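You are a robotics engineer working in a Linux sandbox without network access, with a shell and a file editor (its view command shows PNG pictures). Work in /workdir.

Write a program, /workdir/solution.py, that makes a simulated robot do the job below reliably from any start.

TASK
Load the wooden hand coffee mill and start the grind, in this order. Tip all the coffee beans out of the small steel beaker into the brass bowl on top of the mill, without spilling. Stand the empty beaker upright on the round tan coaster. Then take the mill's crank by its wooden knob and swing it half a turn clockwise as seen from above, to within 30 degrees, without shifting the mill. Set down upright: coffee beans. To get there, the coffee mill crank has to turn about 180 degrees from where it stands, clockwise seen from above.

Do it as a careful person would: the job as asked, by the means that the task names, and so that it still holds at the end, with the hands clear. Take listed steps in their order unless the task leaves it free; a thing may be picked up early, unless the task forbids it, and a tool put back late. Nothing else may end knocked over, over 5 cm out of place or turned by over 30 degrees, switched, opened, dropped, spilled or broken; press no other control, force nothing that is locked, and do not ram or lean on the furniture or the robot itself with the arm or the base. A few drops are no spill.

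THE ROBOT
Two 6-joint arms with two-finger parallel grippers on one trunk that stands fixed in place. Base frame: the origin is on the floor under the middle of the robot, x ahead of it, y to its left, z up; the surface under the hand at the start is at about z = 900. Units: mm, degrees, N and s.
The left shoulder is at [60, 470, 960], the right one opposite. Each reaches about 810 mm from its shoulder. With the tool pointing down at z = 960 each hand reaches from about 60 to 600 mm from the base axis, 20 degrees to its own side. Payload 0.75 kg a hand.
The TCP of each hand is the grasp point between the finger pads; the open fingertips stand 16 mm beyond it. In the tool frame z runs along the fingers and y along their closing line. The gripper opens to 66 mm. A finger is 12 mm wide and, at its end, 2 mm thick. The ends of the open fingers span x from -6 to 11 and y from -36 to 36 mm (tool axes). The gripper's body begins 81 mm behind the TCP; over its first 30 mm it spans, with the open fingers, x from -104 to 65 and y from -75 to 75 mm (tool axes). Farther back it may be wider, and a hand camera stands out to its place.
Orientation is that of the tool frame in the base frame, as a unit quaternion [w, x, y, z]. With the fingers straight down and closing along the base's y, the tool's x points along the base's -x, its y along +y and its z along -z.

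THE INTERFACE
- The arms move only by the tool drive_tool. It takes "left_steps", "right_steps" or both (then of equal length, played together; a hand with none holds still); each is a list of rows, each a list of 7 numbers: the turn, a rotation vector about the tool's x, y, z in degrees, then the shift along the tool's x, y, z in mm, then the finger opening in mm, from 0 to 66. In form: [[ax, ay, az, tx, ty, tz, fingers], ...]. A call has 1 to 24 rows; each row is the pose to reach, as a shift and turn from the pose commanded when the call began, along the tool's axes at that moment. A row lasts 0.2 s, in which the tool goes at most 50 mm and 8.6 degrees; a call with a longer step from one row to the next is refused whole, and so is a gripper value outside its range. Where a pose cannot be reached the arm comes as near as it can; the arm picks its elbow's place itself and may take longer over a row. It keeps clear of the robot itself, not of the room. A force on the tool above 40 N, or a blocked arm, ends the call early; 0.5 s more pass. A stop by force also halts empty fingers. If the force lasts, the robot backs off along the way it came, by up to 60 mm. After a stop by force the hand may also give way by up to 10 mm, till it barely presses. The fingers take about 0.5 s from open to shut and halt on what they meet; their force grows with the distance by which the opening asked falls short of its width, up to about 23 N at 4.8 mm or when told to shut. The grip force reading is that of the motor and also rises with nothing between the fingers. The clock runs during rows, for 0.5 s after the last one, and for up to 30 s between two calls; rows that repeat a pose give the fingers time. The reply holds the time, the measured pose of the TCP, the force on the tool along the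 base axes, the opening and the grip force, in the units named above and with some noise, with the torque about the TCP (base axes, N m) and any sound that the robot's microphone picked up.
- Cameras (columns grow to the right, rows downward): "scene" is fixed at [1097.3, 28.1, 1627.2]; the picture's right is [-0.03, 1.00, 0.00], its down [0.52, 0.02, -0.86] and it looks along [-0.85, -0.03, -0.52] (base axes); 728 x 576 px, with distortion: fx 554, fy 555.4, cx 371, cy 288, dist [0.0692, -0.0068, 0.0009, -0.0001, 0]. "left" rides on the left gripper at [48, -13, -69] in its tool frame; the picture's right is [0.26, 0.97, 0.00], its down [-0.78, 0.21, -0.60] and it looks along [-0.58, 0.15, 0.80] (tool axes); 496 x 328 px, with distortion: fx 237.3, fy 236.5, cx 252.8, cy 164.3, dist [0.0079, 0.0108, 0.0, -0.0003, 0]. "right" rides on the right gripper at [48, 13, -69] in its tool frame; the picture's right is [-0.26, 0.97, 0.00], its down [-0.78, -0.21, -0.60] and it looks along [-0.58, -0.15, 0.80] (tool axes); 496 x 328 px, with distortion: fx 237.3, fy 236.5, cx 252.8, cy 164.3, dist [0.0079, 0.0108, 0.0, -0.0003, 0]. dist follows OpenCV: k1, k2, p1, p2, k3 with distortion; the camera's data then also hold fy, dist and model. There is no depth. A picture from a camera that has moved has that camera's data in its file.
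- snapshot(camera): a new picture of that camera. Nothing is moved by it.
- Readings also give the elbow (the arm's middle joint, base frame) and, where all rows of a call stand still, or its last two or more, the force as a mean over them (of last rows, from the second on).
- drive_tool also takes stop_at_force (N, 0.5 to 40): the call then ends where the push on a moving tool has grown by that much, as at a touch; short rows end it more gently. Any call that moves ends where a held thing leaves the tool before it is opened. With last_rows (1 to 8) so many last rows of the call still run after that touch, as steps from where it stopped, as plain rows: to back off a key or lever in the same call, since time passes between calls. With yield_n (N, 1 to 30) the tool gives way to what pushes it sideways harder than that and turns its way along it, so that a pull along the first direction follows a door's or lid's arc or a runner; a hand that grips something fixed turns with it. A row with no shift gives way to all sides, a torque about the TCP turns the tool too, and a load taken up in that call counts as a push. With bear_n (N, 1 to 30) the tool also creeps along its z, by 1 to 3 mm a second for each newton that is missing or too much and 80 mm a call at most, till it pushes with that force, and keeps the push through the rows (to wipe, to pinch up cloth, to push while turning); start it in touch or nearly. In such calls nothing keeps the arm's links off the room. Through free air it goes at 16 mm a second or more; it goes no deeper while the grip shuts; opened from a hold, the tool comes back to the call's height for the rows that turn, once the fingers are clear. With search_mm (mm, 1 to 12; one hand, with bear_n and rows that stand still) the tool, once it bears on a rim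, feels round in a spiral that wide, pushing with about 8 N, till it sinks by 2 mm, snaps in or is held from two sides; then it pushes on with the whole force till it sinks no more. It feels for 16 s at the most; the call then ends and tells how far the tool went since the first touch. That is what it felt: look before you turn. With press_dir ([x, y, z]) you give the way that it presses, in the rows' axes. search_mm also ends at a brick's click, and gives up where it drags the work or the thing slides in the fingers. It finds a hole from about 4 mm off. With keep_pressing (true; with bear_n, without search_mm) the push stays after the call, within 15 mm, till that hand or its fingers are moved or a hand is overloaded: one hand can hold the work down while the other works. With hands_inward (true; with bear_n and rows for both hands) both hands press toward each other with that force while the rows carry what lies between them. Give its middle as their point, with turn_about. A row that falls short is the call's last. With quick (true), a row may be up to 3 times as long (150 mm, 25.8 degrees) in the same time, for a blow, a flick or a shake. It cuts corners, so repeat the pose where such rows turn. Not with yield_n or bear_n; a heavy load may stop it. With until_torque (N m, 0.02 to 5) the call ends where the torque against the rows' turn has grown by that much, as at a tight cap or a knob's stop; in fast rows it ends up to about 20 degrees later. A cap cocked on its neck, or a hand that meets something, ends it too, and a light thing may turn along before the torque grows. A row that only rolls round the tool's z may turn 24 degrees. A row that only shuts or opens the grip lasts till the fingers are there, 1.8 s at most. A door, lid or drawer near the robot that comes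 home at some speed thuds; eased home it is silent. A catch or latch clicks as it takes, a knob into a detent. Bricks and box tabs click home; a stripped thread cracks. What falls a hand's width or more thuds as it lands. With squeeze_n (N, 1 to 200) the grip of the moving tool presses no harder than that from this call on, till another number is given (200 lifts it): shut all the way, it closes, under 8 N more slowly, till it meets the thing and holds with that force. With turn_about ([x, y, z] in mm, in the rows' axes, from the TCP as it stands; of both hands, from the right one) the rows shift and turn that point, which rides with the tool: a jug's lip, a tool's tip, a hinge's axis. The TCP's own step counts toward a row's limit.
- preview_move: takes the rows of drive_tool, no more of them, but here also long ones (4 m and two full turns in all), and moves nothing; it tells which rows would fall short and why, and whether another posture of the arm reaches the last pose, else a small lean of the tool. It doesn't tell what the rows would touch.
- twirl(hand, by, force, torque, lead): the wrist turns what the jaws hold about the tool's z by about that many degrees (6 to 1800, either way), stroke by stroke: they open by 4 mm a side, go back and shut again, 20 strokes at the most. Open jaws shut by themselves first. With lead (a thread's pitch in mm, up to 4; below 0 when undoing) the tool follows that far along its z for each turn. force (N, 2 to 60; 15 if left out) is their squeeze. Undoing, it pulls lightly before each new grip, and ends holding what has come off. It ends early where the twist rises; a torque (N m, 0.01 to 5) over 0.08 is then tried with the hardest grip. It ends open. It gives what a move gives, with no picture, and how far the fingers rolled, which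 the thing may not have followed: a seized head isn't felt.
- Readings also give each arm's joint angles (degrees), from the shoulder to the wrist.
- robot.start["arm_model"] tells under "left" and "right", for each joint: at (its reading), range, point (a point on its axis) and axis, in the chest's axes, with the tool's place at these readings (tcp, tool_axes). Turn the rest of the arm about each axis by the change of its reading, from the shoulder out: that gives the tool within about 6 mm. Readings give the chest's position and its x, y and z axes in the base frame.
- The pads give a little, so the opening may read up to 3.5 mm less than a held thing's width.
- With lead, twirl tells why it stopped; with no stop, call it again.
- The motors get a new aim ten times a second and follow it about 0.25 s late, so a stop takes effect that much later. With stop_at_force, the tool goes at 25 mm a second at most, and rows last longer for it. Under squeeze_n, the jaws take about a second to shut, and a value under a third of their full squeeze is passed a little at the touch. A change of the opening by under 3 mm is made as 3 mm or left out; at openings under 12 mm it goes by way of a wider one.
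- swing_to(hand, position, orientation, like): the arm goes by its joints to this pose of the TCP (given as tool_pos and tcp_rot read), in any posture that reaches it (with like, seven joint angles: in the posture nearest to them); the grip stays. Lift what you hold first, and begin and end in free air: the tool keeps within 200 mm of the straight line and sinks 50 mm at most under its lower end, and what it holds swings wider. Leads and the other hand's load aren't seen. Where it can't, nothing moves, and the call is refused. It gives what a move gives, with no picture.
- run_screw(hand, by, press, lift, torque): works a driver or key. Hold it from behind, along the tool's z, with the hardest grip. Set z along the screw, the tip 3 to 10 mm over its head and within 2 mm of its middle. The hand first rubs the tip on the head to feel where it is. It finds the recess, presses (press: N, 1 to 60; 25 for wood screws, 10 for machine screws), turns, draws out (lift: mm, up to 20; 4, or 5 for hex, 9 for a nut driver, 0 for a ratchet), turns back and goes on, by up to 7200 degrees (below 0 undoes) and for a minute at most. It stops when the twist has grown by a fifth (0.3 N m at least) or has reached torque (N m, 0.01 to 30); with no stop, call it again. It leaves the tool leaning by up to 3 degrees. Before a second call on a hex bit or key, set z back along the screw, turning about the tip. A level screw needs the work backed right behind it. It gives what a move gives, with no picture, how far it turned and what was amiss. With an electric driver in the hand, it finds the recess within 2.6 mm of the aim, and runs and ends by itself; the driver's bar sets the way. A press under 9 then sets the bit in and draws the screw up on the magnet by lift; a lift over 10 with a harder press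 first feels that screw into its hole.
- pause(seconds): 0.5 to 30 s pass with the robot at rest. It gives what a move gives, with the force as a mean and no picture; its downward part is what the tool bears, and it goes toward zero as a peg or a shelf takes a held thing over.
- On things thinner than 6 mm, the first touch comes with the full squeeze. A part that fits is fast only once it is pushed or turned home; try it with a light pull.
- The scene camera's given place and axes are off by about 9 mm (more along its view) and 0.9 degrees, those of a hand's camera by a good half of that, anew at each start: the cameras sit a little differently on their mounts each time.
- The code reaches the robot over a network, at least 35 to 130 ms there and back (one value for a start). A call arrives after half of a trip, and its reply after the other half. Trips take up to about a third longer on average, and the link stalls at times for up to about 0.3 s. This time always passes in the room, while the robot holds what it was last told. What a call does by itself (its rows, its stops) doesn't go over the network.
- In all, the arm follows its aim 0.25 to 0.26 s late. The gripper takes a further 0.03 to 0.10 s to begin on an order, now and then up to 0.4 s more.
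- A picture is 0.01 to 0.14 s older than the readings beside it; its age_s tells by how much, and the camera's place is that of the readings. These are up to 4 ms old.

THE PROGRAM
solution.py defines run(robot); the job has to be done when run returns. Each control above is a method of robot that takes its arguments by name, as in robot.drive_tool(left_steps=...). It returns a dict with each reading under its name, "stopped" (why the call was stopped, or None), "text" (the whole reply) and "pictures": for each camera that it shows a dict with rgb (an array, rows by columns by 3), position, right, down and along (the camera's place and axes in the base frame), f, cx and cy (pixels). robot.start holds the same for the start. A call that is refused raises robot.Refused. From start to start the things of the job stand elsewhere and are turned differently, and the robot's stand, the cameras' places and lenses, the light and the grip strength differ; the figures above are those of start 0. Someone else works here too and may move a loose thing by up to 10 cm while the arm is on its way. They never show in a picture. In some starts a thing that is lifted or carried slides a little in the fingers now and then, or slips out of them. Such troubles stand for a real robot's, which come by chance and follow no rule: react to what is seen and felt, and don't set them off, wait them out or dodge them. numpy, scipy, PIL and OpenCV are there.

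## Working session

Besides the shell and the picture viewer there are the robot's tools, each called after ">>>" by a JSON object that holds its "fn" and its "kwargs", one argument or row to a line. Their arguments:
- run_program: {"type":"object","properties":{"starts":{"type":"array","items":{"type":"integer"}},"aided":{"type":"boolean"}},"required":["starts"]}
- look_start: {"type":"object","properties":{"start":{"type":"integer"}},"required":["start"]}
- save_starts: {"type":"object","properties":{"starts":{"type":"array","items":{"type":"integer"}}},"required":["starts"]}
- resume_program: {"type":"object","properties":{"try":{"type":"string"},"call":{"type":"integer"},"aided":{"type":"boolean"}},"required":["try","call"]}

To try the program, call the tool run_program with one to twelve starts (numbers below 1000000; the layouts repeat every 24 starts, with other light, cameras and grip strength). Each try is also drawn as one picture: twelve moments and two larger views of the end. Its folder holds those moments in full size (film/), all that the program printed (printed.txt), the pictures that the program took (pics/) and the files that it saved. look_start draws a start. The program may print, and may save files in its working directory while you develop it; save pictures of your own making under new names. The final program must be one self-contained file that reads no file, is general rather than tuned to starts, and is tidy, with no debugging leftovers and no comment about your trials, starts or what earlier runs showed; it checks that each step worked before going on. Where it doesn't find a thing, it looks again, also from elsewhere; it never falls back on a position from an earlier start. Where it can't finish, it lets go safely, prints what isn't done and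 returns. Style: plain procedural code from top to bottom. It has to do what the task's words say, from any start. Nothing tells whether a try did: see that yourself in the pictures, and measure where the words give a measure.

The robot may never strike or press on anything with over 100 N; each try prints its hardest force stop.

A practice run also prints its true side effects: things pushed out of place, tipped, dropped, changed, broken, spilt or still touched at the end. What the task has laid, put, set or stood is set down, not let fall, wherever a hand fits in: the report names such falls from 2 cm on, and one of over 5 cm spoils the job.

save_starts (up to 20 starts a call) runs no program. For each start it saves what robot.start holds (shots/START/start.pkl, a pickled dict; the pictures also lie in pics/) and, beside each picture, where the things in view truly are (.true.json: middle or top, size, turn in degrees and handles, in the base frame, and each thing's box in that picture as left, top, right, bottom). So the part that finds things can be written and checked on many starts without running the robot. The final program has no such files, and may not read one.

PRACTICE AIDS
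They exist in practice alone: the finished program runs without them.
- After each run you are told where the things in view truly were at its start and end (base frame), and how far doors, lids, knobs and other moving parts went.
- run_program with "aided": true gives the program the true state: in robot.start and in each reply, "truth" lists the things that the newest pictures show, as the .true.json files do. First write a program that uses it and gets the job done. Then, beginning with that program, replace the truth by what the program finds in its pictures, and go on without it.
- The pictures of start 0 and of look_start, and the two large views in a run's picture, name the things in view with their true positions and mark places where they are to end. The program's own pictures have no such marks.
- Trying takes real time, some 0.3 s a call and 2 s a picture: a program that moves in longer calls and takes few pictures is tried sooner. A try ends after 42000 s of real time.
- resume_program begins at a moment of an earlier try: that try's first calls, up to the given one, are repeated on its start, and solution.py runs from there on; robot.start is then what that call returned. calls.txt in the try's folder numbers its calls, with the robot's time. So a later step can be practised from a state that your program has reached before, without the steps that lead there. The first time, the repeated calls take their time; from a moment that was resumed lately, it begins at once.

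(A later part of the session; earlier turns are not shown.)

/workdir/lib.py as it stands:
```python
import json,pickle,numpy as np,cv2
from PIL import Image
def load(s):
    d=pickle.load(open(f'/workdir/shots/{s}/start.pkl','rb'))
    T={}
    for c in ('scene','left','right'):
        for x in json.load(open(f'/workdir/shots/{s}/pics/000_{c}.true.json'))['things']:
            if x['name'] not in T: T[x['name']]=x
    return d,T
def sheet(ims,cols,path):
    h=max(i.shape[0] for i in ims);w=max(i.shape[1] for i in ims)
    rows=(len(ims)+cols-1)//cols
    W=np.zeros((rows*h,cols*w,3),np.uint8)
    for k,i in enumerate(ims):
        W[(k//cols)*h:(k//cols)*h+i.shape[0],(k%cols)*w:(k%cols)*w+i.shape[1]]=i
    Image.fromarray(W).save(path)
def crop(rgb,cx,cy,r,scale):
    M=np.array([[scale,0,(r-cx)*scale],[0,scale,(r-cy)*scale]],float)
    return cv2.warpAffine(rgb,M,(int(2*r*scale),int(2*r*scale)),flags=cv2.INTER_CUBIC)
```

View /tmp/a.png

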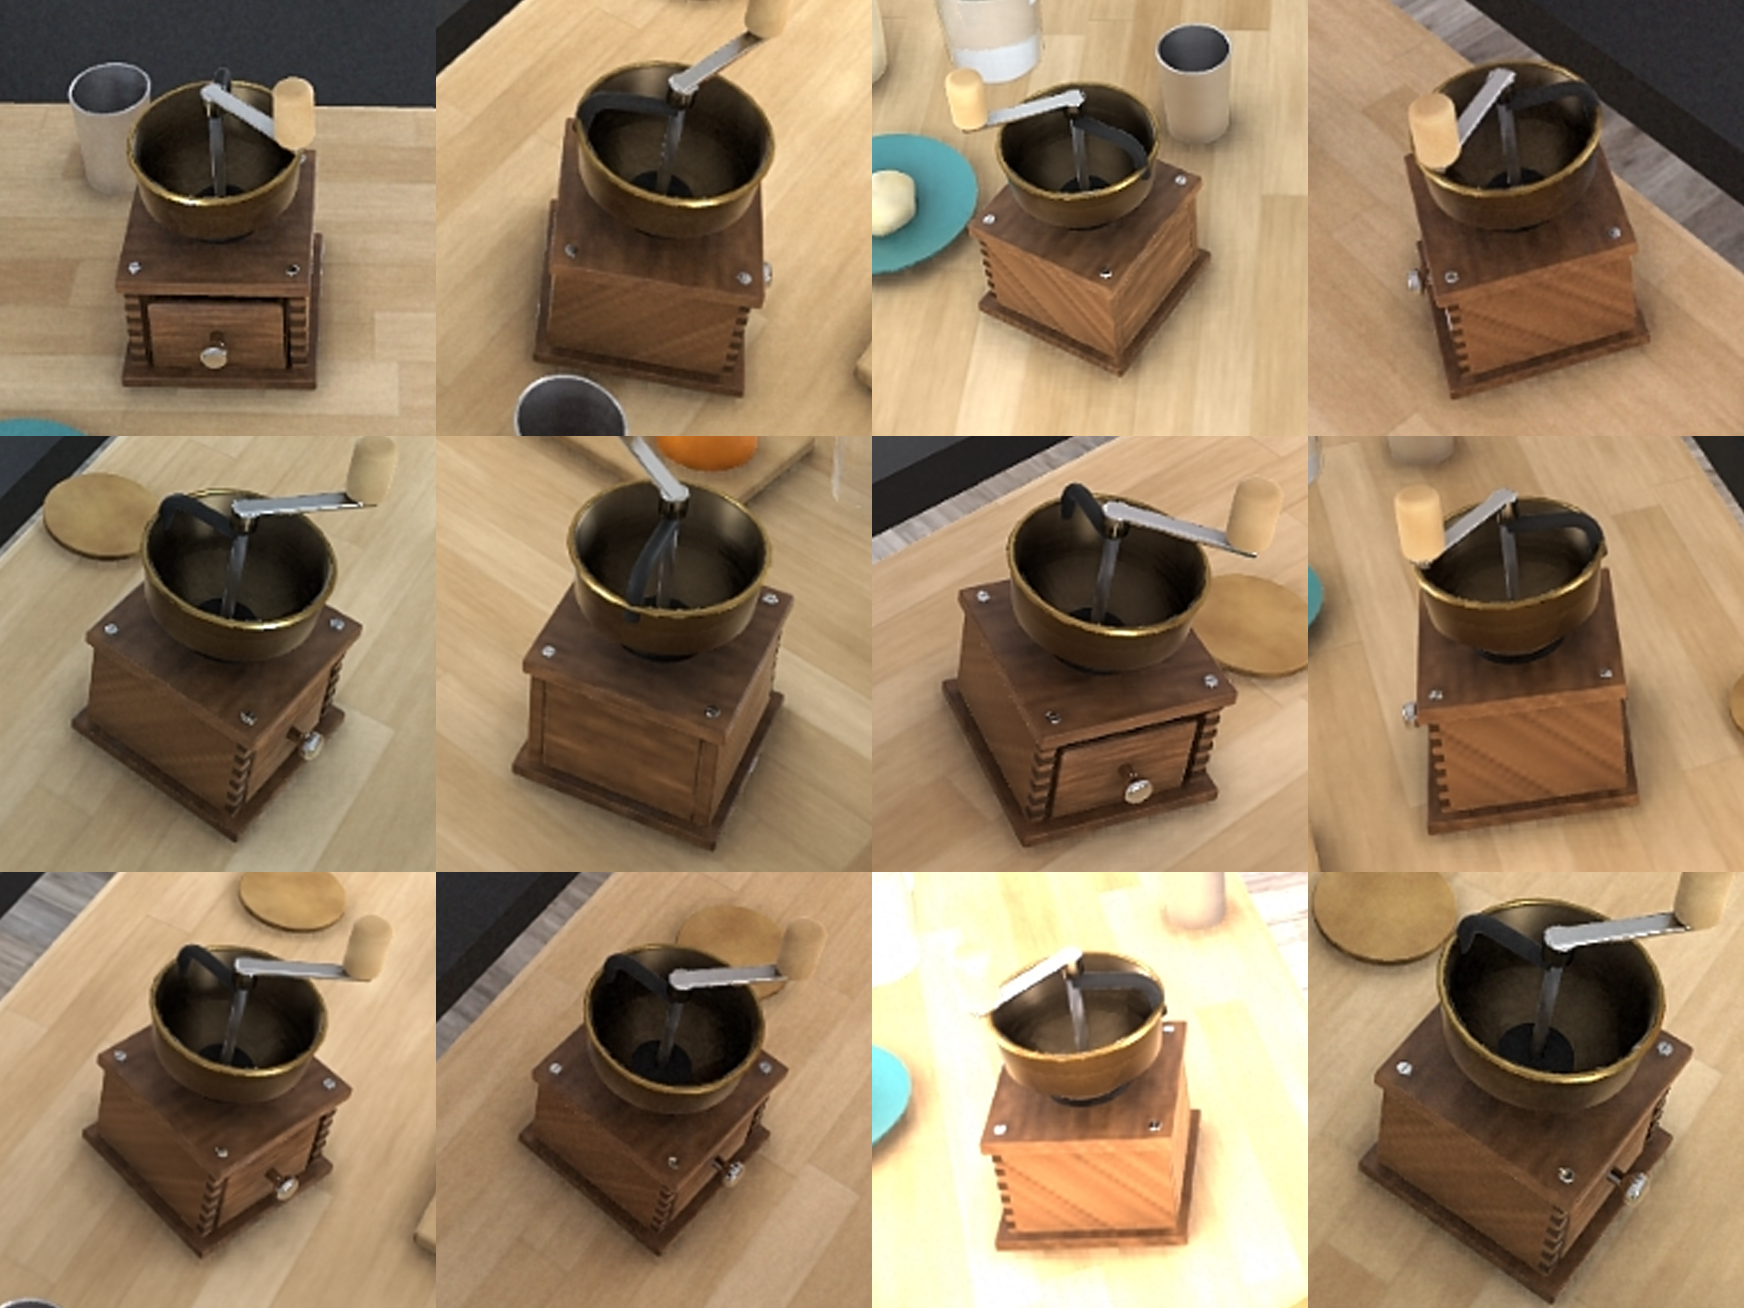

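View /tmp/b.png

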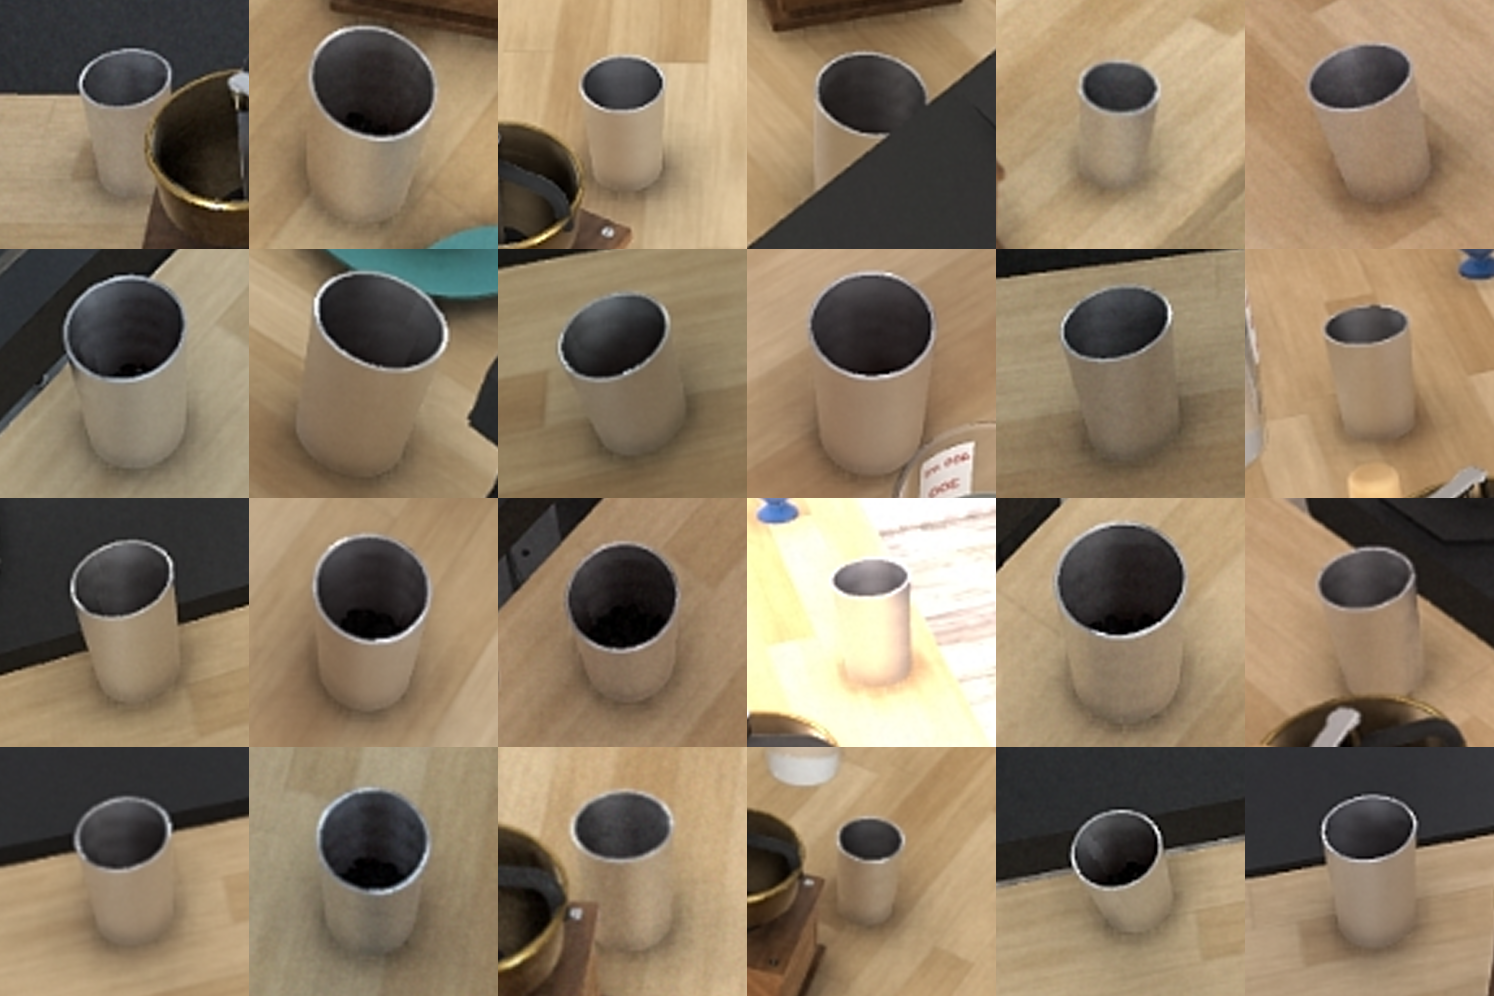

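```bash
cd /workdir; python3 -c "
from lib import *
for s in range(26):
    d,T=load(s)
    print(s,d['chest position'],[(k[:5],v['centre'],v.get('yaw')) for k,v in T.items() if k in('egg cup','water jug','kitchen scale')], d['pictures']['scene']['f'],d['pictures']['right']['f'],d['pictures']['right']['rgb'].shape,d['pictures']['scene']['rgb'].shape)
ims=[]
for s in range(12):
    d,T=load(s)
    ims.append(d['pictures']['right']['rgb'])
sheet(ims,3,'/tmp/a.png')
"
```

```text
0 [-0.1, 0.0, 959.8] [('egg c', [330.0, -613.0, 924.0], 90.0), ('water', [581.0, -392.0, 975.0], -100.0), ('kitch', [655.0, 400.0, 909.0], -90.0)] 554.0 237.3 (328, 496, 3) (576, 728, 3)
1 [-0.0, -0.1, 960.0] [('egg c', [358.0, -550.0, 924.0], 90.0), ('water', [581.0, -442.0, 975.0], -100.0), ('kitch', [655.0, 350.0, 909.0], -90.0)] 635.5 237.3 (328, 496, 3) (576, 728, 3)
2 [0.1, 0.0, 960.0] [('egg c', [330.0, -596.0, 924.0], 90.0), ('water', [581.0, -392.0, 975.0], -100.0), ('kitch', [655.0, 400.0, 909.0], -90.0)] 667.1 237.3 (328, 496, 3) (576, 728, 3)
3 [-0.2, -0.1, 960.1] [('egg c', [389.0, -600.0, 924.0], 90.0), ('water', [581.0, -492.0, 975.0], -100.0)] 627.7 237.3 (328, 496, 3) (576, 728, 3)
4 [-0.0, -0.1, 959.8] [('egg c', [330.0, -551.0, 924.0], 90.0), ('water', [581.0, -392.0, 975.0], -100.0), ('kitch', [655.0, 400.0, 909.0], -90.0)] 767.9 237.3 (328, 496, 3) (576, 728, 3)
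5 [0.0, -0.1, 960.0] [('egg c', [380.0, -622.0, 924.0], 90.0), ('water', [631.0, -442.0, 975.0], -100.0)] 672.7 237.3 (328, 496, 3) (576, 728, 3)
6 [0.1, -0.0, 960.2] [('egg c', [330.0, -609.0, 924.0], 90.0), ('water', [581.0, -442.0, 975.0], -100.0)] 619.3 237.3 (328, 496, 3) (576, 728, 3)
7 [0.0, 0.0, 960.1] [('egg c', [380.0, -606.0, 924.0], 90.0), ('water', [631.0, -442.0, 975.0], -100.0)] 767.9 237.3 (328, 496, 3) (576, 728, 3)
8 [-0.0, 0.0, 960.1] [('egg c', [330.0, -697.0, 924.0], 90.0), ('water', [581.0, -442.0, 975.0], -100.0), ('kitch', [655.0, 350.0, 909.0], -90.0)] 610.6 237.3 (328, 496, 3) (576, 728, 3)
9 [-0.1, -0.0, 959.9] [('egg c', [380.0, -518.0, 924.0], 90.0), ('water', [631.0, -292.0, 975.0], -100.0)] 679.3 237.3 (328, 496, 3) (576, 728, 3)
10 [0.0, 0.1, 960.0] [('egg c', [380.0, -675.0, 924.0], 90.0), ('water', [631.0, -442.0, 975.0], -100.0)] 629.5 237.3 (328, 496, 3) (576, 728, 3)
11 [-0.1, -0.1, 960.1] [('egg c', [330.0, -640.0, 924.0], 90.0), ('water', [581.0, -442.0, 975.0], -100.0)] 701.3 237.3 (328, 496, 3) (576, 728, 3)
12 [-0.0, 0.1, 960.0] [('egg c', [270.0, -550.0, 924.0], 90.0), ('water', [581.0, -442.0, 975.0], -100.0), ('kitch', [655.0, 350.0, 909.0], -90.0)] 563.7 237.3 (328, 496, 3) (576, 728, 3)
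13 [0.1, -0.0, 960.0] [('egg c', [380.0, -561.0, 924.0], 90.0), ('water', [631.0, -492.0, 975.0], -100.0)] 582.0 237.3 (328, 496, 3) (576, 728, 3)
14 [-0.2, 0.1, 959.9] [('egg c', [330.0, -598.0, 924.0], 90.0), ('water', [581.0, -442.0, 975.0], -100.0), ('kitch', [655.0, 350.0, 909.0], -90.0)] 620.5 237.3 (328, 496, 3) (576, 728, 3)
15 [0.2, 0.2, 959.9] [('egg c', [380.0, -633.0, 924.0], 90.0), ('water', [631.0, -392.0, 975.0], -100.0)] 622.4 237.3 (328, 496, 3) (576, 728, 3)
16 [-0.1, 0.2, 960.1] [('egg c', [330.0, -580.0, 924.0], 90.0), ('water', [581.0, -342.0, 975.0], -100.0), ('kitch', [655.0, 450.0, 909.0], -90.0)] 767.9 237.3 (328, 496, 3) (576, 728, 3)
17 [-0.1, 0.1, 959.9] [('egg c', [330.0, -616.0, 924.0], 90.0), ('water', [581.0, -392.0, 975.0], -100.0), ('kitch', [655.0, 400.0, 909.0], -90.0)] 689.7 237.3 (328, 496, 3) (576, 728, 3)
18 [-0.1, -0.2, 960.1] [('egg c', [330.0, -493.0, 924.0], 90.0), ('water', [581.0, -342.0, 975.0], -100.0), ('kitch', [655.0, 450.0, 909.0], -90.0)] 581.9 237.3 (328, 496, 3) (576, 728, 3)
19 [-0.1, 0.2, 959.9] [('egg c', [330.0, -499.0, 924.0], 90.0), ('water', [581.0, -342.0, 975.0], -100.0), ('kitch', [655.0, 450.0, 909.0], -90.0)] 632.1 237.3 (328, 496, 3) (576, 728, 3)
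20 [0.1, 0.0, 959.9] [('egg c', [415.0, -600.0, 924.0], 90.0), ('water', [631.0, -492.0, 975.0], -100.0)] 767.9 237.3 (328, 496, 3) (576, 728, 3)
21 [-0.2, -0.1, 960.0] [('egg c', [330.0, -696.0, 924.0], 90.0), ('water', [581.0, -442.0, 975.0], -100.0), ('kitch', [655.0, 350.0, 909.0], -90.0)] 515.5 237.3 (328, 496, 3) (576, 728, 3)
22 [0.0, 0.1, 960.1] [('egg c', [330.0, -650.0, 924.0], 90.0), ('water', [581.0, -392.0, 975.0], -100.0), ('kitch', [655.0, 400.0, 909.0], -90.0)] 561.7 237.3 (328, 496, 3) (576, 728, 3)
23 [0.0, 0.1, 960.0] [('egg c', [278.0, -500.0, 924.0], 90.0), ('water', [581.0, -392.0, 975.0], -100.0), ('kitch', [655.0, 400.0, 909.0], -90.0)] 569.4 237.3 (328, 496, 3) (576, 728, 3)
24 [-0.1, -0.0, 959.9] [('egg c', [330.0, -613.0, 924.0], 90.0), ('water', [581.0, -392.0, 975.0], -100.0), ('kitch', [655.0, 400.0, 909.0], -90.0)] 718.2 237.3 (328, 496, 3) (576, 728, 3)
25 [0.1, -0.1, 960.0] [('egg c', [358.0, -550.0, 924.0], 90.0), ('water', [581.0, -442.0, 975.0], -100.0), ('kitch', [655.0, 350.0, 909.0], -90.0)] 564.9 237.3 (328, 496, 3) (576, 728, 3)
```

View /tmp/a.png

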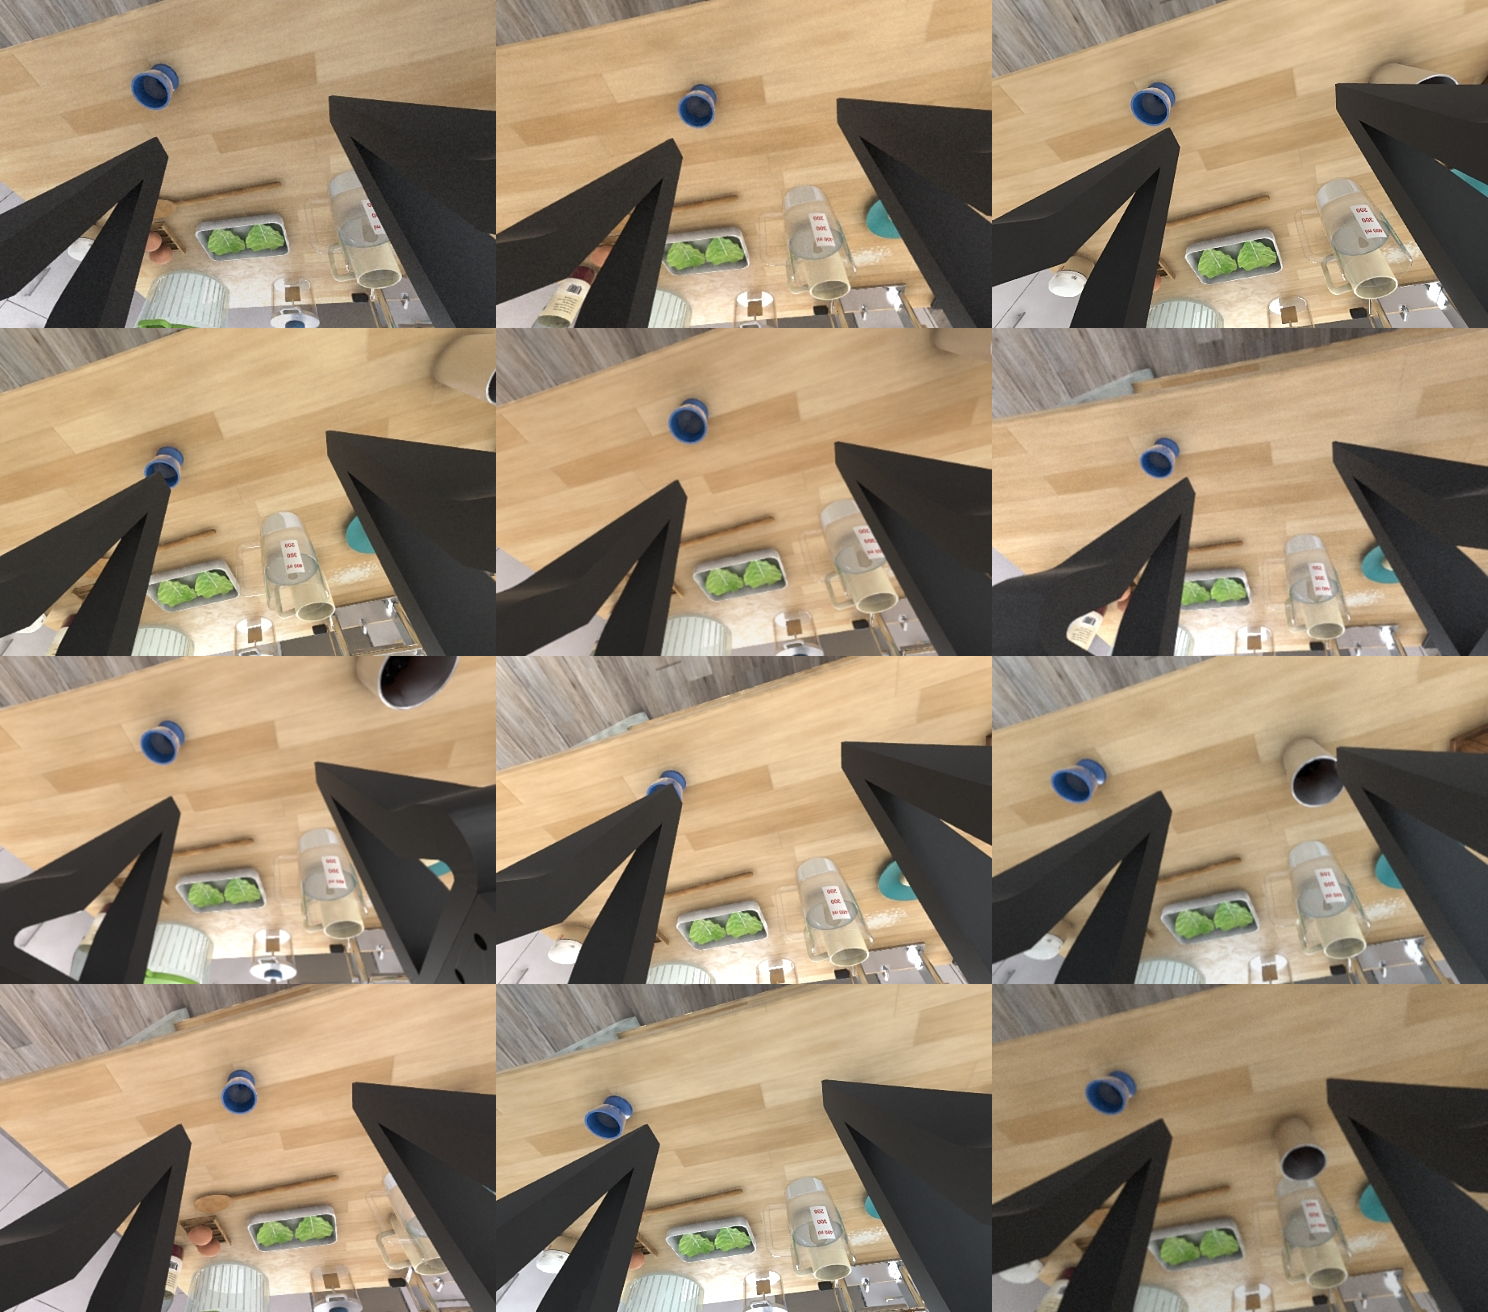

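```bash
mkdir -p /workdir/dev; cd /workdir; cat > dev/base.py <<'EOF'
import numpy as np, cv2, pickle, time
from scipy.spatial.transform import Rotation as Rot
np.set_printoptions(precision=1,suppress=True)
LOG=[]
def keep(tag,r):
    LOG.append((tag,r)); return r
def dump():
    pickle.dump(LOG,open('log.pkl','wb'))
def q2R(q): return Rot.from_quat([q[1],q[2],q[3],q[0]]).as_matrix()
def R2q(R):
    x,y,z,w=Rot.from_matrix(R).as_quat(); return [float(w),float(x),float(y),float(z)]
def pose(r,h): return np.array(r[h+'_tool_pos'],float),q2R(r[h+'_tcp_rot'])
def rot(axis,deg):
    a=np.array(axis,float); return Rot.from_rotvec(a/np.linalg.norm(a)*np.radians(deg)).as_matrix()
def aim(head,pitch,roll=0):
    return rot([0,0,1],head)@rot([0,1,0],90+pitch)@rot([0,0,1],roll)
SH={'left':np.array([60,470,960.]),'right':np.array([60,-470,960.])}
def heading(h,p): return np.degrees(np.arctan2(p[1]-SH[h][1],p[0]-SH[h][0]))
CMD={};GRIP={'left':66,'right':66}
def show(tag,r,h):
    p,R=pose(r,h);c,C=CMD[h]
    print(tag,'t',r['time_s'],'pos',p,'err',p-c,'rerr',np.degrees(Rot.from_matrix(R@C.T).as_rotvec()),'F',r[h+'_ft_force'],'w',r[h+'_width'],r[h+'_finger_force'],'J',r[h+'_joint angles'],r['stopped'],list(r['pictures']))
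def swing(robot,h,p,R,tag='swing',like=None):
    kw={} if like is None else {'like':like}
    r=robot.swing_to(hand=h,position=[float(v) for v in p],orientation=R2q(R),**kw)
    CMD[h]=(np.array(p,float),R); show(tag,r,h); return keep(tag,r)
def path(robot,h,poses,grip=None,tag='path',**kw):
    if grip is not None: GRIP[h]=grip
    for i in range(0,len(poses),24):
        c,C=CMD[h]
        rows=[[*np.degrees(Rot.from_matrix(C.T@R).as_rotvec()),*(C.T@(p-c)),GRIP[h]] for p,R in poses[i:i+24]]
        r=robot.drive_tool(**{h+'_steps':[[float(v) for v in w] for w in rows]},**kw)
        CMD[h]=poses[i:i+24][-1]
        show(tag,r,h); keep(tag,r)
        if r['stopped']: print(r['text']); break
    return r
def go(robot,h,p,R=None,grip=None,mm=25,deg=6,tag='go',hold=0,**kw):
    c,C=CMD[h]; p=np.array(p,float); R=C if R is None else R
    v=Rot.from_matrix(C.T@R).as_rotvec()
    n=int(max(1,np.ceil(np.linalg.norm(p-c)/mm),np.ceil(np.degrees(np.linalg.norm(v))/deg)))
    return path(robot,h,[(c+(p-c)*k/n,C@Rot.from_rotvec(v*k/n).as_matrix()) for k in list(range(1,n+1))+[n]*hold],grip,tag,**kw)
def snap(robot,cam,tag):
    return keep(tag+'_'+cam,robot.snapshot(camera=cam))
def truth(r,T={}):
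    t=r.get('truth')
    if isinstance(t,dict): t=t.get('things',t)
    for x in t or []: T[x['name']]=x
    return T
EOF
cat > dev/e1.py <<'EOF'
def run(robot):
    s=robot.start; keep('start',s)
    print(type(s['truth']))
    T=truth(s)
    for h in SH: CMD[h]=pose(s,h)
    cup=np.array(T['coffee bean cup']['centre']);mill=np.array(T['coffee mill']['centre']);co=np.array(T['coaster']['centre'])
    try:
        h='right'
        r=go(robot,h,CMD[h][0],tag='still'); print(r['text'])
        r=snap(robot,h,'start'); print(r['text'], r.keys())
        go(robot,h,CMD[h][0],grip=30,tag='g30',hold=3); snap(robot,h,'g30')
        go(robot,h,CMD[h][0],grip=0,tag='g0',hold=3); snap(robot,h,'g0')
        go(robot,h,CMD[h][0],grip=66,tag='g66',hold=3)
        hd=heading(h,cup); u=np.array([np.cos(np.radians(hd)),np.sin(np.radians(hd)),0])
        go(robot,h,[*(cup-u*120)[:2],1130],aim(hd,75),tag='look1'); snap(robot,h,'look1')
        go(robot,h,[*(cup-u*60)[:2],1060],aim(hd,75),tag='look2'); snap(robot,h,'look2')
        go(robot,h,[*(cup-u*100)[:2],1050],aim(hd,45),tag='look3'); snap(robot,h,'look3')
        go(robot,h,[*(cup-u*70)[:2],1000],aim(hd,35),tag='look4'); snap(robot,h,'look4')
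        go(robot,h,[*(cup-u*60)[:2],980],aim(hd,25),tag='look5'); snap(robot,h,'look5');snap(robot,'scene','look5')
        h='left'
        hd=heading(h,mill); u=np.array([np.cos(np.radians(hd)),np.sin(np.radians(hd)),0])
        go(robot,h,[*(mill-u*220)[:2],1200],aim(hd,75),tag='mill1'); snap(robot,h,'mill1')
        go(robot,h,[*(mill-u*140)[:2],1180],aim(hd,70),tag='mill2',grip=0); snap(robot,h,'mill2')
        go(robot,h,[*(mill-u*140)[:2],1220],aim(hd,30,170),tag='mill3',grip=66); snap(robot,h,'mill3')
        go(robot,h,[*(mill-u*80)[:2],1220],aim(hd,30,170),tag='mill4',grip=66); snap(robot,h,'mill4');snap(robot,'scene','mill4')
    finally:
        dump()
EOF
cat dev/base.py dev/e1.py > solution.py
```

```text
(no output)
```

>>> {"fn": "run_program", "kwargs": {
  "starts": [0],
  "aided": true
}}

```text
start 0: the program ran to its end; ended at 27 s after 28 calls; force stops 0; side effects: none; picture: runs/003_start0/film.png
truly, at the start (base frame, mm): coffee bean cup middle [333.0, -164.0, 943.0], turned 158.0 degrees; coffee mill middle [470.0, -63.0, 992.0], turned 90.0 degrees; coaster middle [398.0, 158.0, 903.0], turned -1.0 degrees; coffee mill crank middle [505.0, -21.0, 1113.0], turned to 40.0 degrees (shut 0.0, open 360.0); egg cup middle [330.0, -613.0, 924.0], turned 90.0 degrees; water jug middle [581.0, -392.0, 975.0], turned -100.0 degrees; kitchen scale tare button middle [569.0, 345.0, 919.0], slid to -0.0 (shut 0.0, open 2.0); wooden spoon middle [560.0, -640.0, 908.0], turned -87.0 degrees; kitchen scale middle [655.0, 400.0, 909.0], turned -90.0 degrees
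truly, at the end (base frame, mm): coffee bean cup middle [333.0, -164.0, 943.0], turned 158.0 degrees; coffee mill middle [470.0, -63.0, 992.0], turned 90.0 degrees; coaster middle [398.0, 158.0, 903.0], turned -1.0 degrees; coffee mill crank middle [505.0, -21.0, 1113.0], turned to 40.0 degrees (shut 0.0, open 360.0); coffee grounds box middle [486.0, -63.0, 940.0], turned 90.0 degrees; water jug middle [581.0, -392.0, 975.0], turned -100.0 degrees; pasta dough middle [645.0, -180.0, 917.0], turned -90.0 degrees; dough plate middle [645.0, -180.0, 908.0], turned -90.0 degrees; orange half middle [675.0, 105.0, 931.0], turned -90.0 degrees; egg cup middle [330.0, -613.0, 924.0], turned 90.0 degrees; juice glass middle [725.0, -10.0, 943.0], turned -90.0 degrees; fruit board middle [675.0, 150.0, 907.0], turned -90.0 degrees; orange half middle [675.0, 195.0, 931.0], turned -90.0 degrees
truly, parts that move: coffee mill crank turns from 0 (shut) to 360 (open) degrees: 40 at the start, 40 to 40 on the way, 40 at the end; kitchen scale tare button slides from 0 (shut) to 2 (open) mm: -0 at the start, -0 to -0 on the way, -0 at the end
.03]
right_width: 65.9
right_finger_force: 0.1
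right_joint angles: [0.0, -19.2, 0.0, 90.8, 0.1, 108.9, 0.1]
right_elbow: [16.9, -469.9, 1263.1]
right joints allow a turn about the tool's z of: [170.0, -170.0]
chest position: [-0.1, 0.0, 959.8]
chest axes: [[1.0, 0.0, 0.0], [0.0, 1.0, 0.0], [0.0, 0.0, 1.0]]
taken dict_keys(['stopped', 'text', 'taken', 'truth', 'pictures'])
g30 t 2.4 pos [ 300.5 -469.6 1158.3] err [0. 0. 0.] rerr [0. 0. 0.] F [-0.6, -0.8, -1.3] w 30.1 0.1 J [0.0, -19.2, 0.0, 90.8, 0.1, 108.9, 0.1] None []
g0 t 4.0 pos [ 300.5 -469.6 1158.4] err [0.  0.  0.1] rerr [0. 0. 0.] F [-3.8, -0.2, -5.8] w 0.0 18.2 J [0.0, -19.2, 0.0, 90.7, 0.1, 108.9, 0.1] None []
g66 t 5.8 pos [ 300.5 -469.6 1158.5] err [0.  0.  0.2] rerr [0. 0. 0.] F [-0.8, -0.2, -1.3] w 65.9 0.0 J [0.0, -19.2, 0.0, 90.7, 0.1, 109.0, 0.1] None []
look1 t 8.1 pos [ 251.9 -253.9 1130.9] err [-1.2 -0.4  0.9] rerr [-0.4 -0.3 -0.5] F [-0.9, -1.9, 3.2] w 65.9 0.0 J [48.9, -21.7, 0.0, 99.5, -0.7, 87.4, 0.9] None []
look2 t 9.5 pos [ 291.5 -208.3 1062.7] err [-1.6  0.5  2.7] rerr [-0.3 -0.5  0. ] F [0.7, 2.1, 7.6] w 65.9 0.0 J [49.0, -11.7, 0.0, 103.6, -0.8, 73.1, 0.7] None []
look3 t 11.1 pos [ 268.5 -237.9 1047.4] err [ 2.1  0.7 -2.6] rerr [-1.2  0.4 -0.3] F [8.4, 7.4, 6.1] w 65.9 0.0 J [48.5, -34.8, 0.0, 134.1, -1.1, 36.9, 0.9] None []
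look4 t 12.5 pos [ 286.  -216.3 1002.5] err [-0.4 -0.1  2.5] rerr [-0.1 -0.6  0.3] F [0.6, 1.9, 7.7] w 65.9 0.1 J [48.3, -28.8, 0.0, 145.6, -0.3, 7.9, -0.4] None []
look5 t 13.7 pos [ 294.3 -209.2  982. ] err [ 1.2 -0.4  2. ] rerr [-0.1 -0.6  0.2] F [2.0, 0.9, 9.1] w 65.9 0.1 J [47.9, -22.4, 0.0, 152.8, -0.8, -15.8, 0.1] None []
mill1 t 17.4 pos [ 335.3  111.3 1197.1] err [-0.6 -0.1 -2.9] rerr [0.8 0.  0.3] F [-13.4, 18.5, -21.5] w 65.9 0.0 J [52.8, 18.6, 0.0, 38.1, -0.7, 109.0, 0.3] None []
mill2 t 18.6 pos [ 365.1   72.1 1184.1] err [-19.5  24.1   4.1] rerr [2.3 1.2 0.2] F [-5.1, 8.6, -6.5] w 0.0 17.5 J [52.8, 33.8, 0.0, 14.7, -0.7, 113.9, 0.1] None []
mill3 t 24.0 pos [ 367.6   65.8 1206.1] err [-17.   17.8  -7. ] rerr [3.2 1.5 0.3] F [8.6, -16.6, 10.4] w 65.9 0.1 J [58.6, -0.1, 0.0, 77.9, -19.6, 51.3, -126.2] None []
mill3 t 25.5 pos [ 369.2   65.5 1212.7] err [-15.4  17.5  -7.3] rerr [3.1 1.7 0.2] F [10.3, -15.5, 10.9] w 65.9 0.1 J [52.9, -2.0, 0.0, 80.3, -1.2, 45.2, -169.3] None []
mill4 t 26.7 pos [ 401.1   24.1 1220.2] err [-20.1  23.7   0.2] rerr [2.3 1.1 0.1] F [-11.7, 14.0, -14.0] w 65.9 0.1 J [52.8, 8.6, 0.0, 66.0, -0.9, 47.9, -169.7] None []
```

```bash
cd /workdir; ls runs/003_start0 runs/003_start0/pics | head -70; head -40 runs/003_start0/printed.txt; cat >> lib.py <<'EOF'
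import glob
def log(run):
    d=glob.glob(f'/workdir/runs/{run:03d}_*')[0]
    return pickle.load(open(d+'/log.pkl','rb'))
def pics(L,cams=('left','right','scene')):
    return [(t,c,p) for t,r in L for c,p in r['pictures'].items() if c in cams]
def label(im,t):
    im=np.ascontiguousarray(im).copy(); cv2.putText(im,t,(4,14),0,0.5,(255,255,0),1,cv2.LINE_AA); return im
EOF
python3 -c "
from lib import *
L=log(3)
sheet([label(p['rgb'],t) for t,c,p in pics(L[1:],('left','right'))],3,'/tmp/a.png')
"
```

```text
runs/003_start0:
calls.txt
film
film.png
log.pkl
pics
printed.txt
solution.py

runs/003_start0/pics:
000_left.json
000_left.png
000_right.json
000_right.png
000_scene.json
000_scene.png
002_right.json
002_right.png
004_right.json
004_right.png
006_right.json
006_right.png
010_right.json
010_right.png
012_right.json
012_right.png
015_right.json
015_right.png
017_right.json
017_right.png
019_right.json
019_right.png
020_scene.json
020_scene.png
022_left.json
022_left.png
024_left.json
024_left.png
028_left.json
028_left.png
030_left.json
030_left.png
031_scene.json
031_scene.png
<class 'list'>
still t 0.8 pos [ 300.5 -469.6 1158.3] err [0. 0. 0.] rerr [0. 0. 0.] F [-0.6, -0.2, -1.5] w 65.9 0.1 J [0.0, -19.2, 0.0, 90.8, 0.1, 108.9, 0.1] None []
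time_s: 0.8
left_tool_pos: [300.3, 470.3, 1158.1]
left_tcp_rot: [-0.004, 0.0, 1.0, 0.0]
left_ft_force: [-0.6, 1.0, -1.9]
left_mean force: [-0.69, 0.42, -1.28]
left_ft_torque: [-0.05, -0.25, -0.02]
left_width: 65.9
left_finger_force: 0.0
left_joint angles: [-0.1, -19.3, 0.0, 90.8, 0.0, 108.9, -0.2]
left_elbow: [17.0, 470.0, 1263.0]
right_tool_pos: [300.5, -469.6, 1158.3]
right_tcp_rot: [-0.003, 0.001, 1.0, 0.001]
right_ft_force: [-0.6, -0.2, -1.5]
right_mean force: [-0.75, 0.02, -1.45]
right_ft_torque: [-0.04, -0.31, 0.03]
right_width: 65.9
right_finger_force: 0.1
right_joint angles: [0.0, -19.2, 0.0, 90.8, 0.1, 108.9, 0.1]
right_elbow: [16.9, -469.9, 1263.1]
right joints allow a turn about the tool's z of: [170.0, -170.0]
chest position: [-0.1, 0.0, 959.8]
chest axes: [[1.0, 0.0, 0.0], [0.0, 1.0, 0.0], [0.0, 0.0, 1.0]]
taken dict_keys(['stopped', 'text', 'taken', 'truth', 'pictures'])
g30 t 2.4 pos [ 300.5 -469.6 1158.3] err [0. 0. 0.] rerr [0. 0. 0.] F [-0.6, -0.8, -1.3] w 30.1 0.1 J [0.0, -19.2, 0.0, 90.8, 0.1, 108.9, 0.1] None []
g0 t 4.0 pos [ 300.5 -469.6 1158.4] err [0.  0.  0.1] rerr [0. 0. 0.] F [-3.8, -0.2, -5.8] w 0.0 18.2 J [0.0, -19.2, 0.0, 90.7, 0.1, 108.9, 0.1] None []
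g66 t 5.8 pos [ 300.5 -469.6 1158.5] err [0.  0.  0.2] rerr [0. 0. 0.] F [-0.8, -0.2, -1.3] w 65.9 0.0 J [0.0, -19.2, 0.0, 90.7, 0.1, 109.0, 0.1] None []
look1 t 8.1 pos [ 251.9 -253.9 1130.9] err [-1.2 -0.4  0.9] rerr [-0.4 -0.3 -0.5] F [-0.9, -1.9, 3.2] w 65.9 0.0 J [48.9, -21.7, 0.0, 99.5, -0.7, 87.4, 0.9] None []
look2 t 9.5 pos [ 291.5 -208.3 1062.7] err [-1.6  0.5  2.7] rerr [-0.3 -0.5  0. ] F [0.7, 2.1, 7.6] w 65.9 0.0 J [49.0, -11.7, 0.0, 103.6, -0.8, 73.1, 0.7] None []
look3 t 11.1 pos [ 268.5 -237.9 1047.4] err [ 2.1  0.7 -2.6] rerr [-1.2  0.4 -0.3] F [8.4, 7.4, 6.1] w 65.9 0.0 J [48.5, -34.8, 0.0, 134.1, -1.1, 36.9, 0.9] None []
look4 t 12.5 pos [ 286.  -216.3 1002.5] err [-0.4 -0.1  2.5] rerr [-0.1 -0.6  0.3] F [0.6, 1.9, 7.7] w 65.9 0.1 J [48.3, -28.8, 0.0, 145.6, -0.3, 7.9, -0.4] None []
look5 t 13.7 pos [ 294.3 -209.2  982. ] err [ 1.2 -0.4  2. ] rerr [-0.1 -0.6  0.2] F [2.0, 0.9, 9.1] w 65.9 0.1 J [47.9, -22.4, 0.0, 152.8, -0.8, -15.8, 0.1] None []
mill1 t 17.4 pos [ 335.3  111.3 1197.1] err [-0.6 -0.1 -2.9] rerr [0.8 0.  0.3] F [-13.4, 18.5, -21.5] w 65.9 0.0 J [52.8, 18.6, 0.0, 38.1, -0.7, 109.0, 0.3] None []
mill2 t 18.6 pos [ 365.1   72.1 1184.1] err [-19.5  24.1   4.1] rerr [2.3 1.2 0.2] F [-5.1, 8.6, -6.5] w 0.0 17.5 J [52.8, 33.8, 0.0, 14.7, -0.7, 113.9, 0.1] None []
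mill3 t 24.0 pos [ 367.6   65.8 1206.1] err [-17.   17.8  -7. ] rerr [3.2 1.5 0.3] F [8.6, -16.6, 10.4] w 65.9 0.1 J [58.6, -0.1, 0.0, 77.9, -19.6, 51.3, -126.2] None []
mill3 t 25.5 pos [ 369.2   65.5 1212.7] err [-15.4  17.5  -7.3] rerr [3.1 1.7 0.2] F [10.3, -15.5, 10.9] w 65.9 0.1 J [52.9, -2.0, 0.0, 80.3, -1.2, 45.2, -169.3] None []
mill4 t 26.7 pos [ 401.1   24.1 1220.2] err [-20.1  23.7   0.2] rerr [2.3 1.1 0.1] F [-11.7, 14.0, -14.0] w 65.9 0.1 J [52.8, 8.6, 0.0, 66.0, -0.9, 47.9, -169.7] None []
```

View /tmp/a.png

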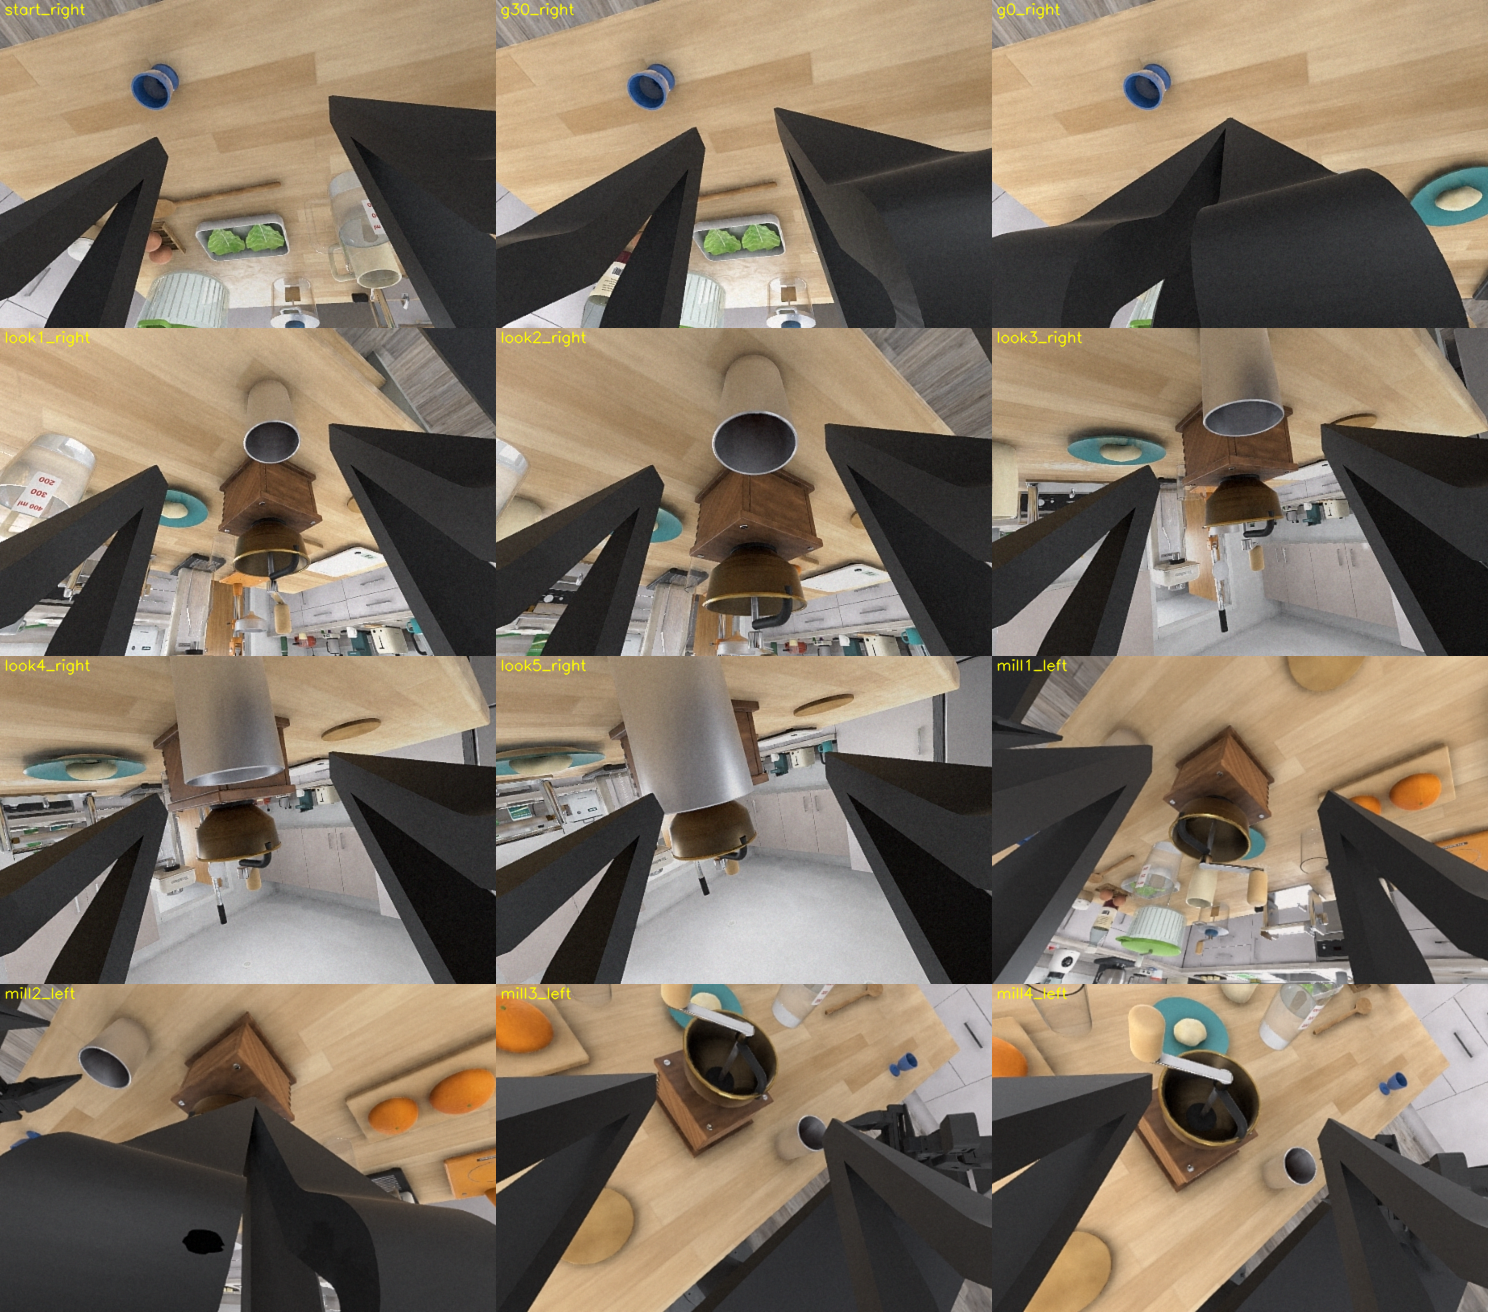

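```bash
cd /workdir; python3 -c "
from lib import *
L=log(3)
P={t:p for t,c,p in pics(L[1:])}
ims=[crop(P['look2_right']['rgb'],260,215,110,3.6)[::-1,::-1],crop(P['mill4_left']['rgb'],215,110,110,3.6),crop(P['look4_right']['rgb'],235,130,110,3.6)[::-1,::-1],crop(P['mill4_scene']['rgb'],290,370,165,2.4)]
sheet(ims,2,'/tmp/a.png')
"
```

```text
(no output)
```

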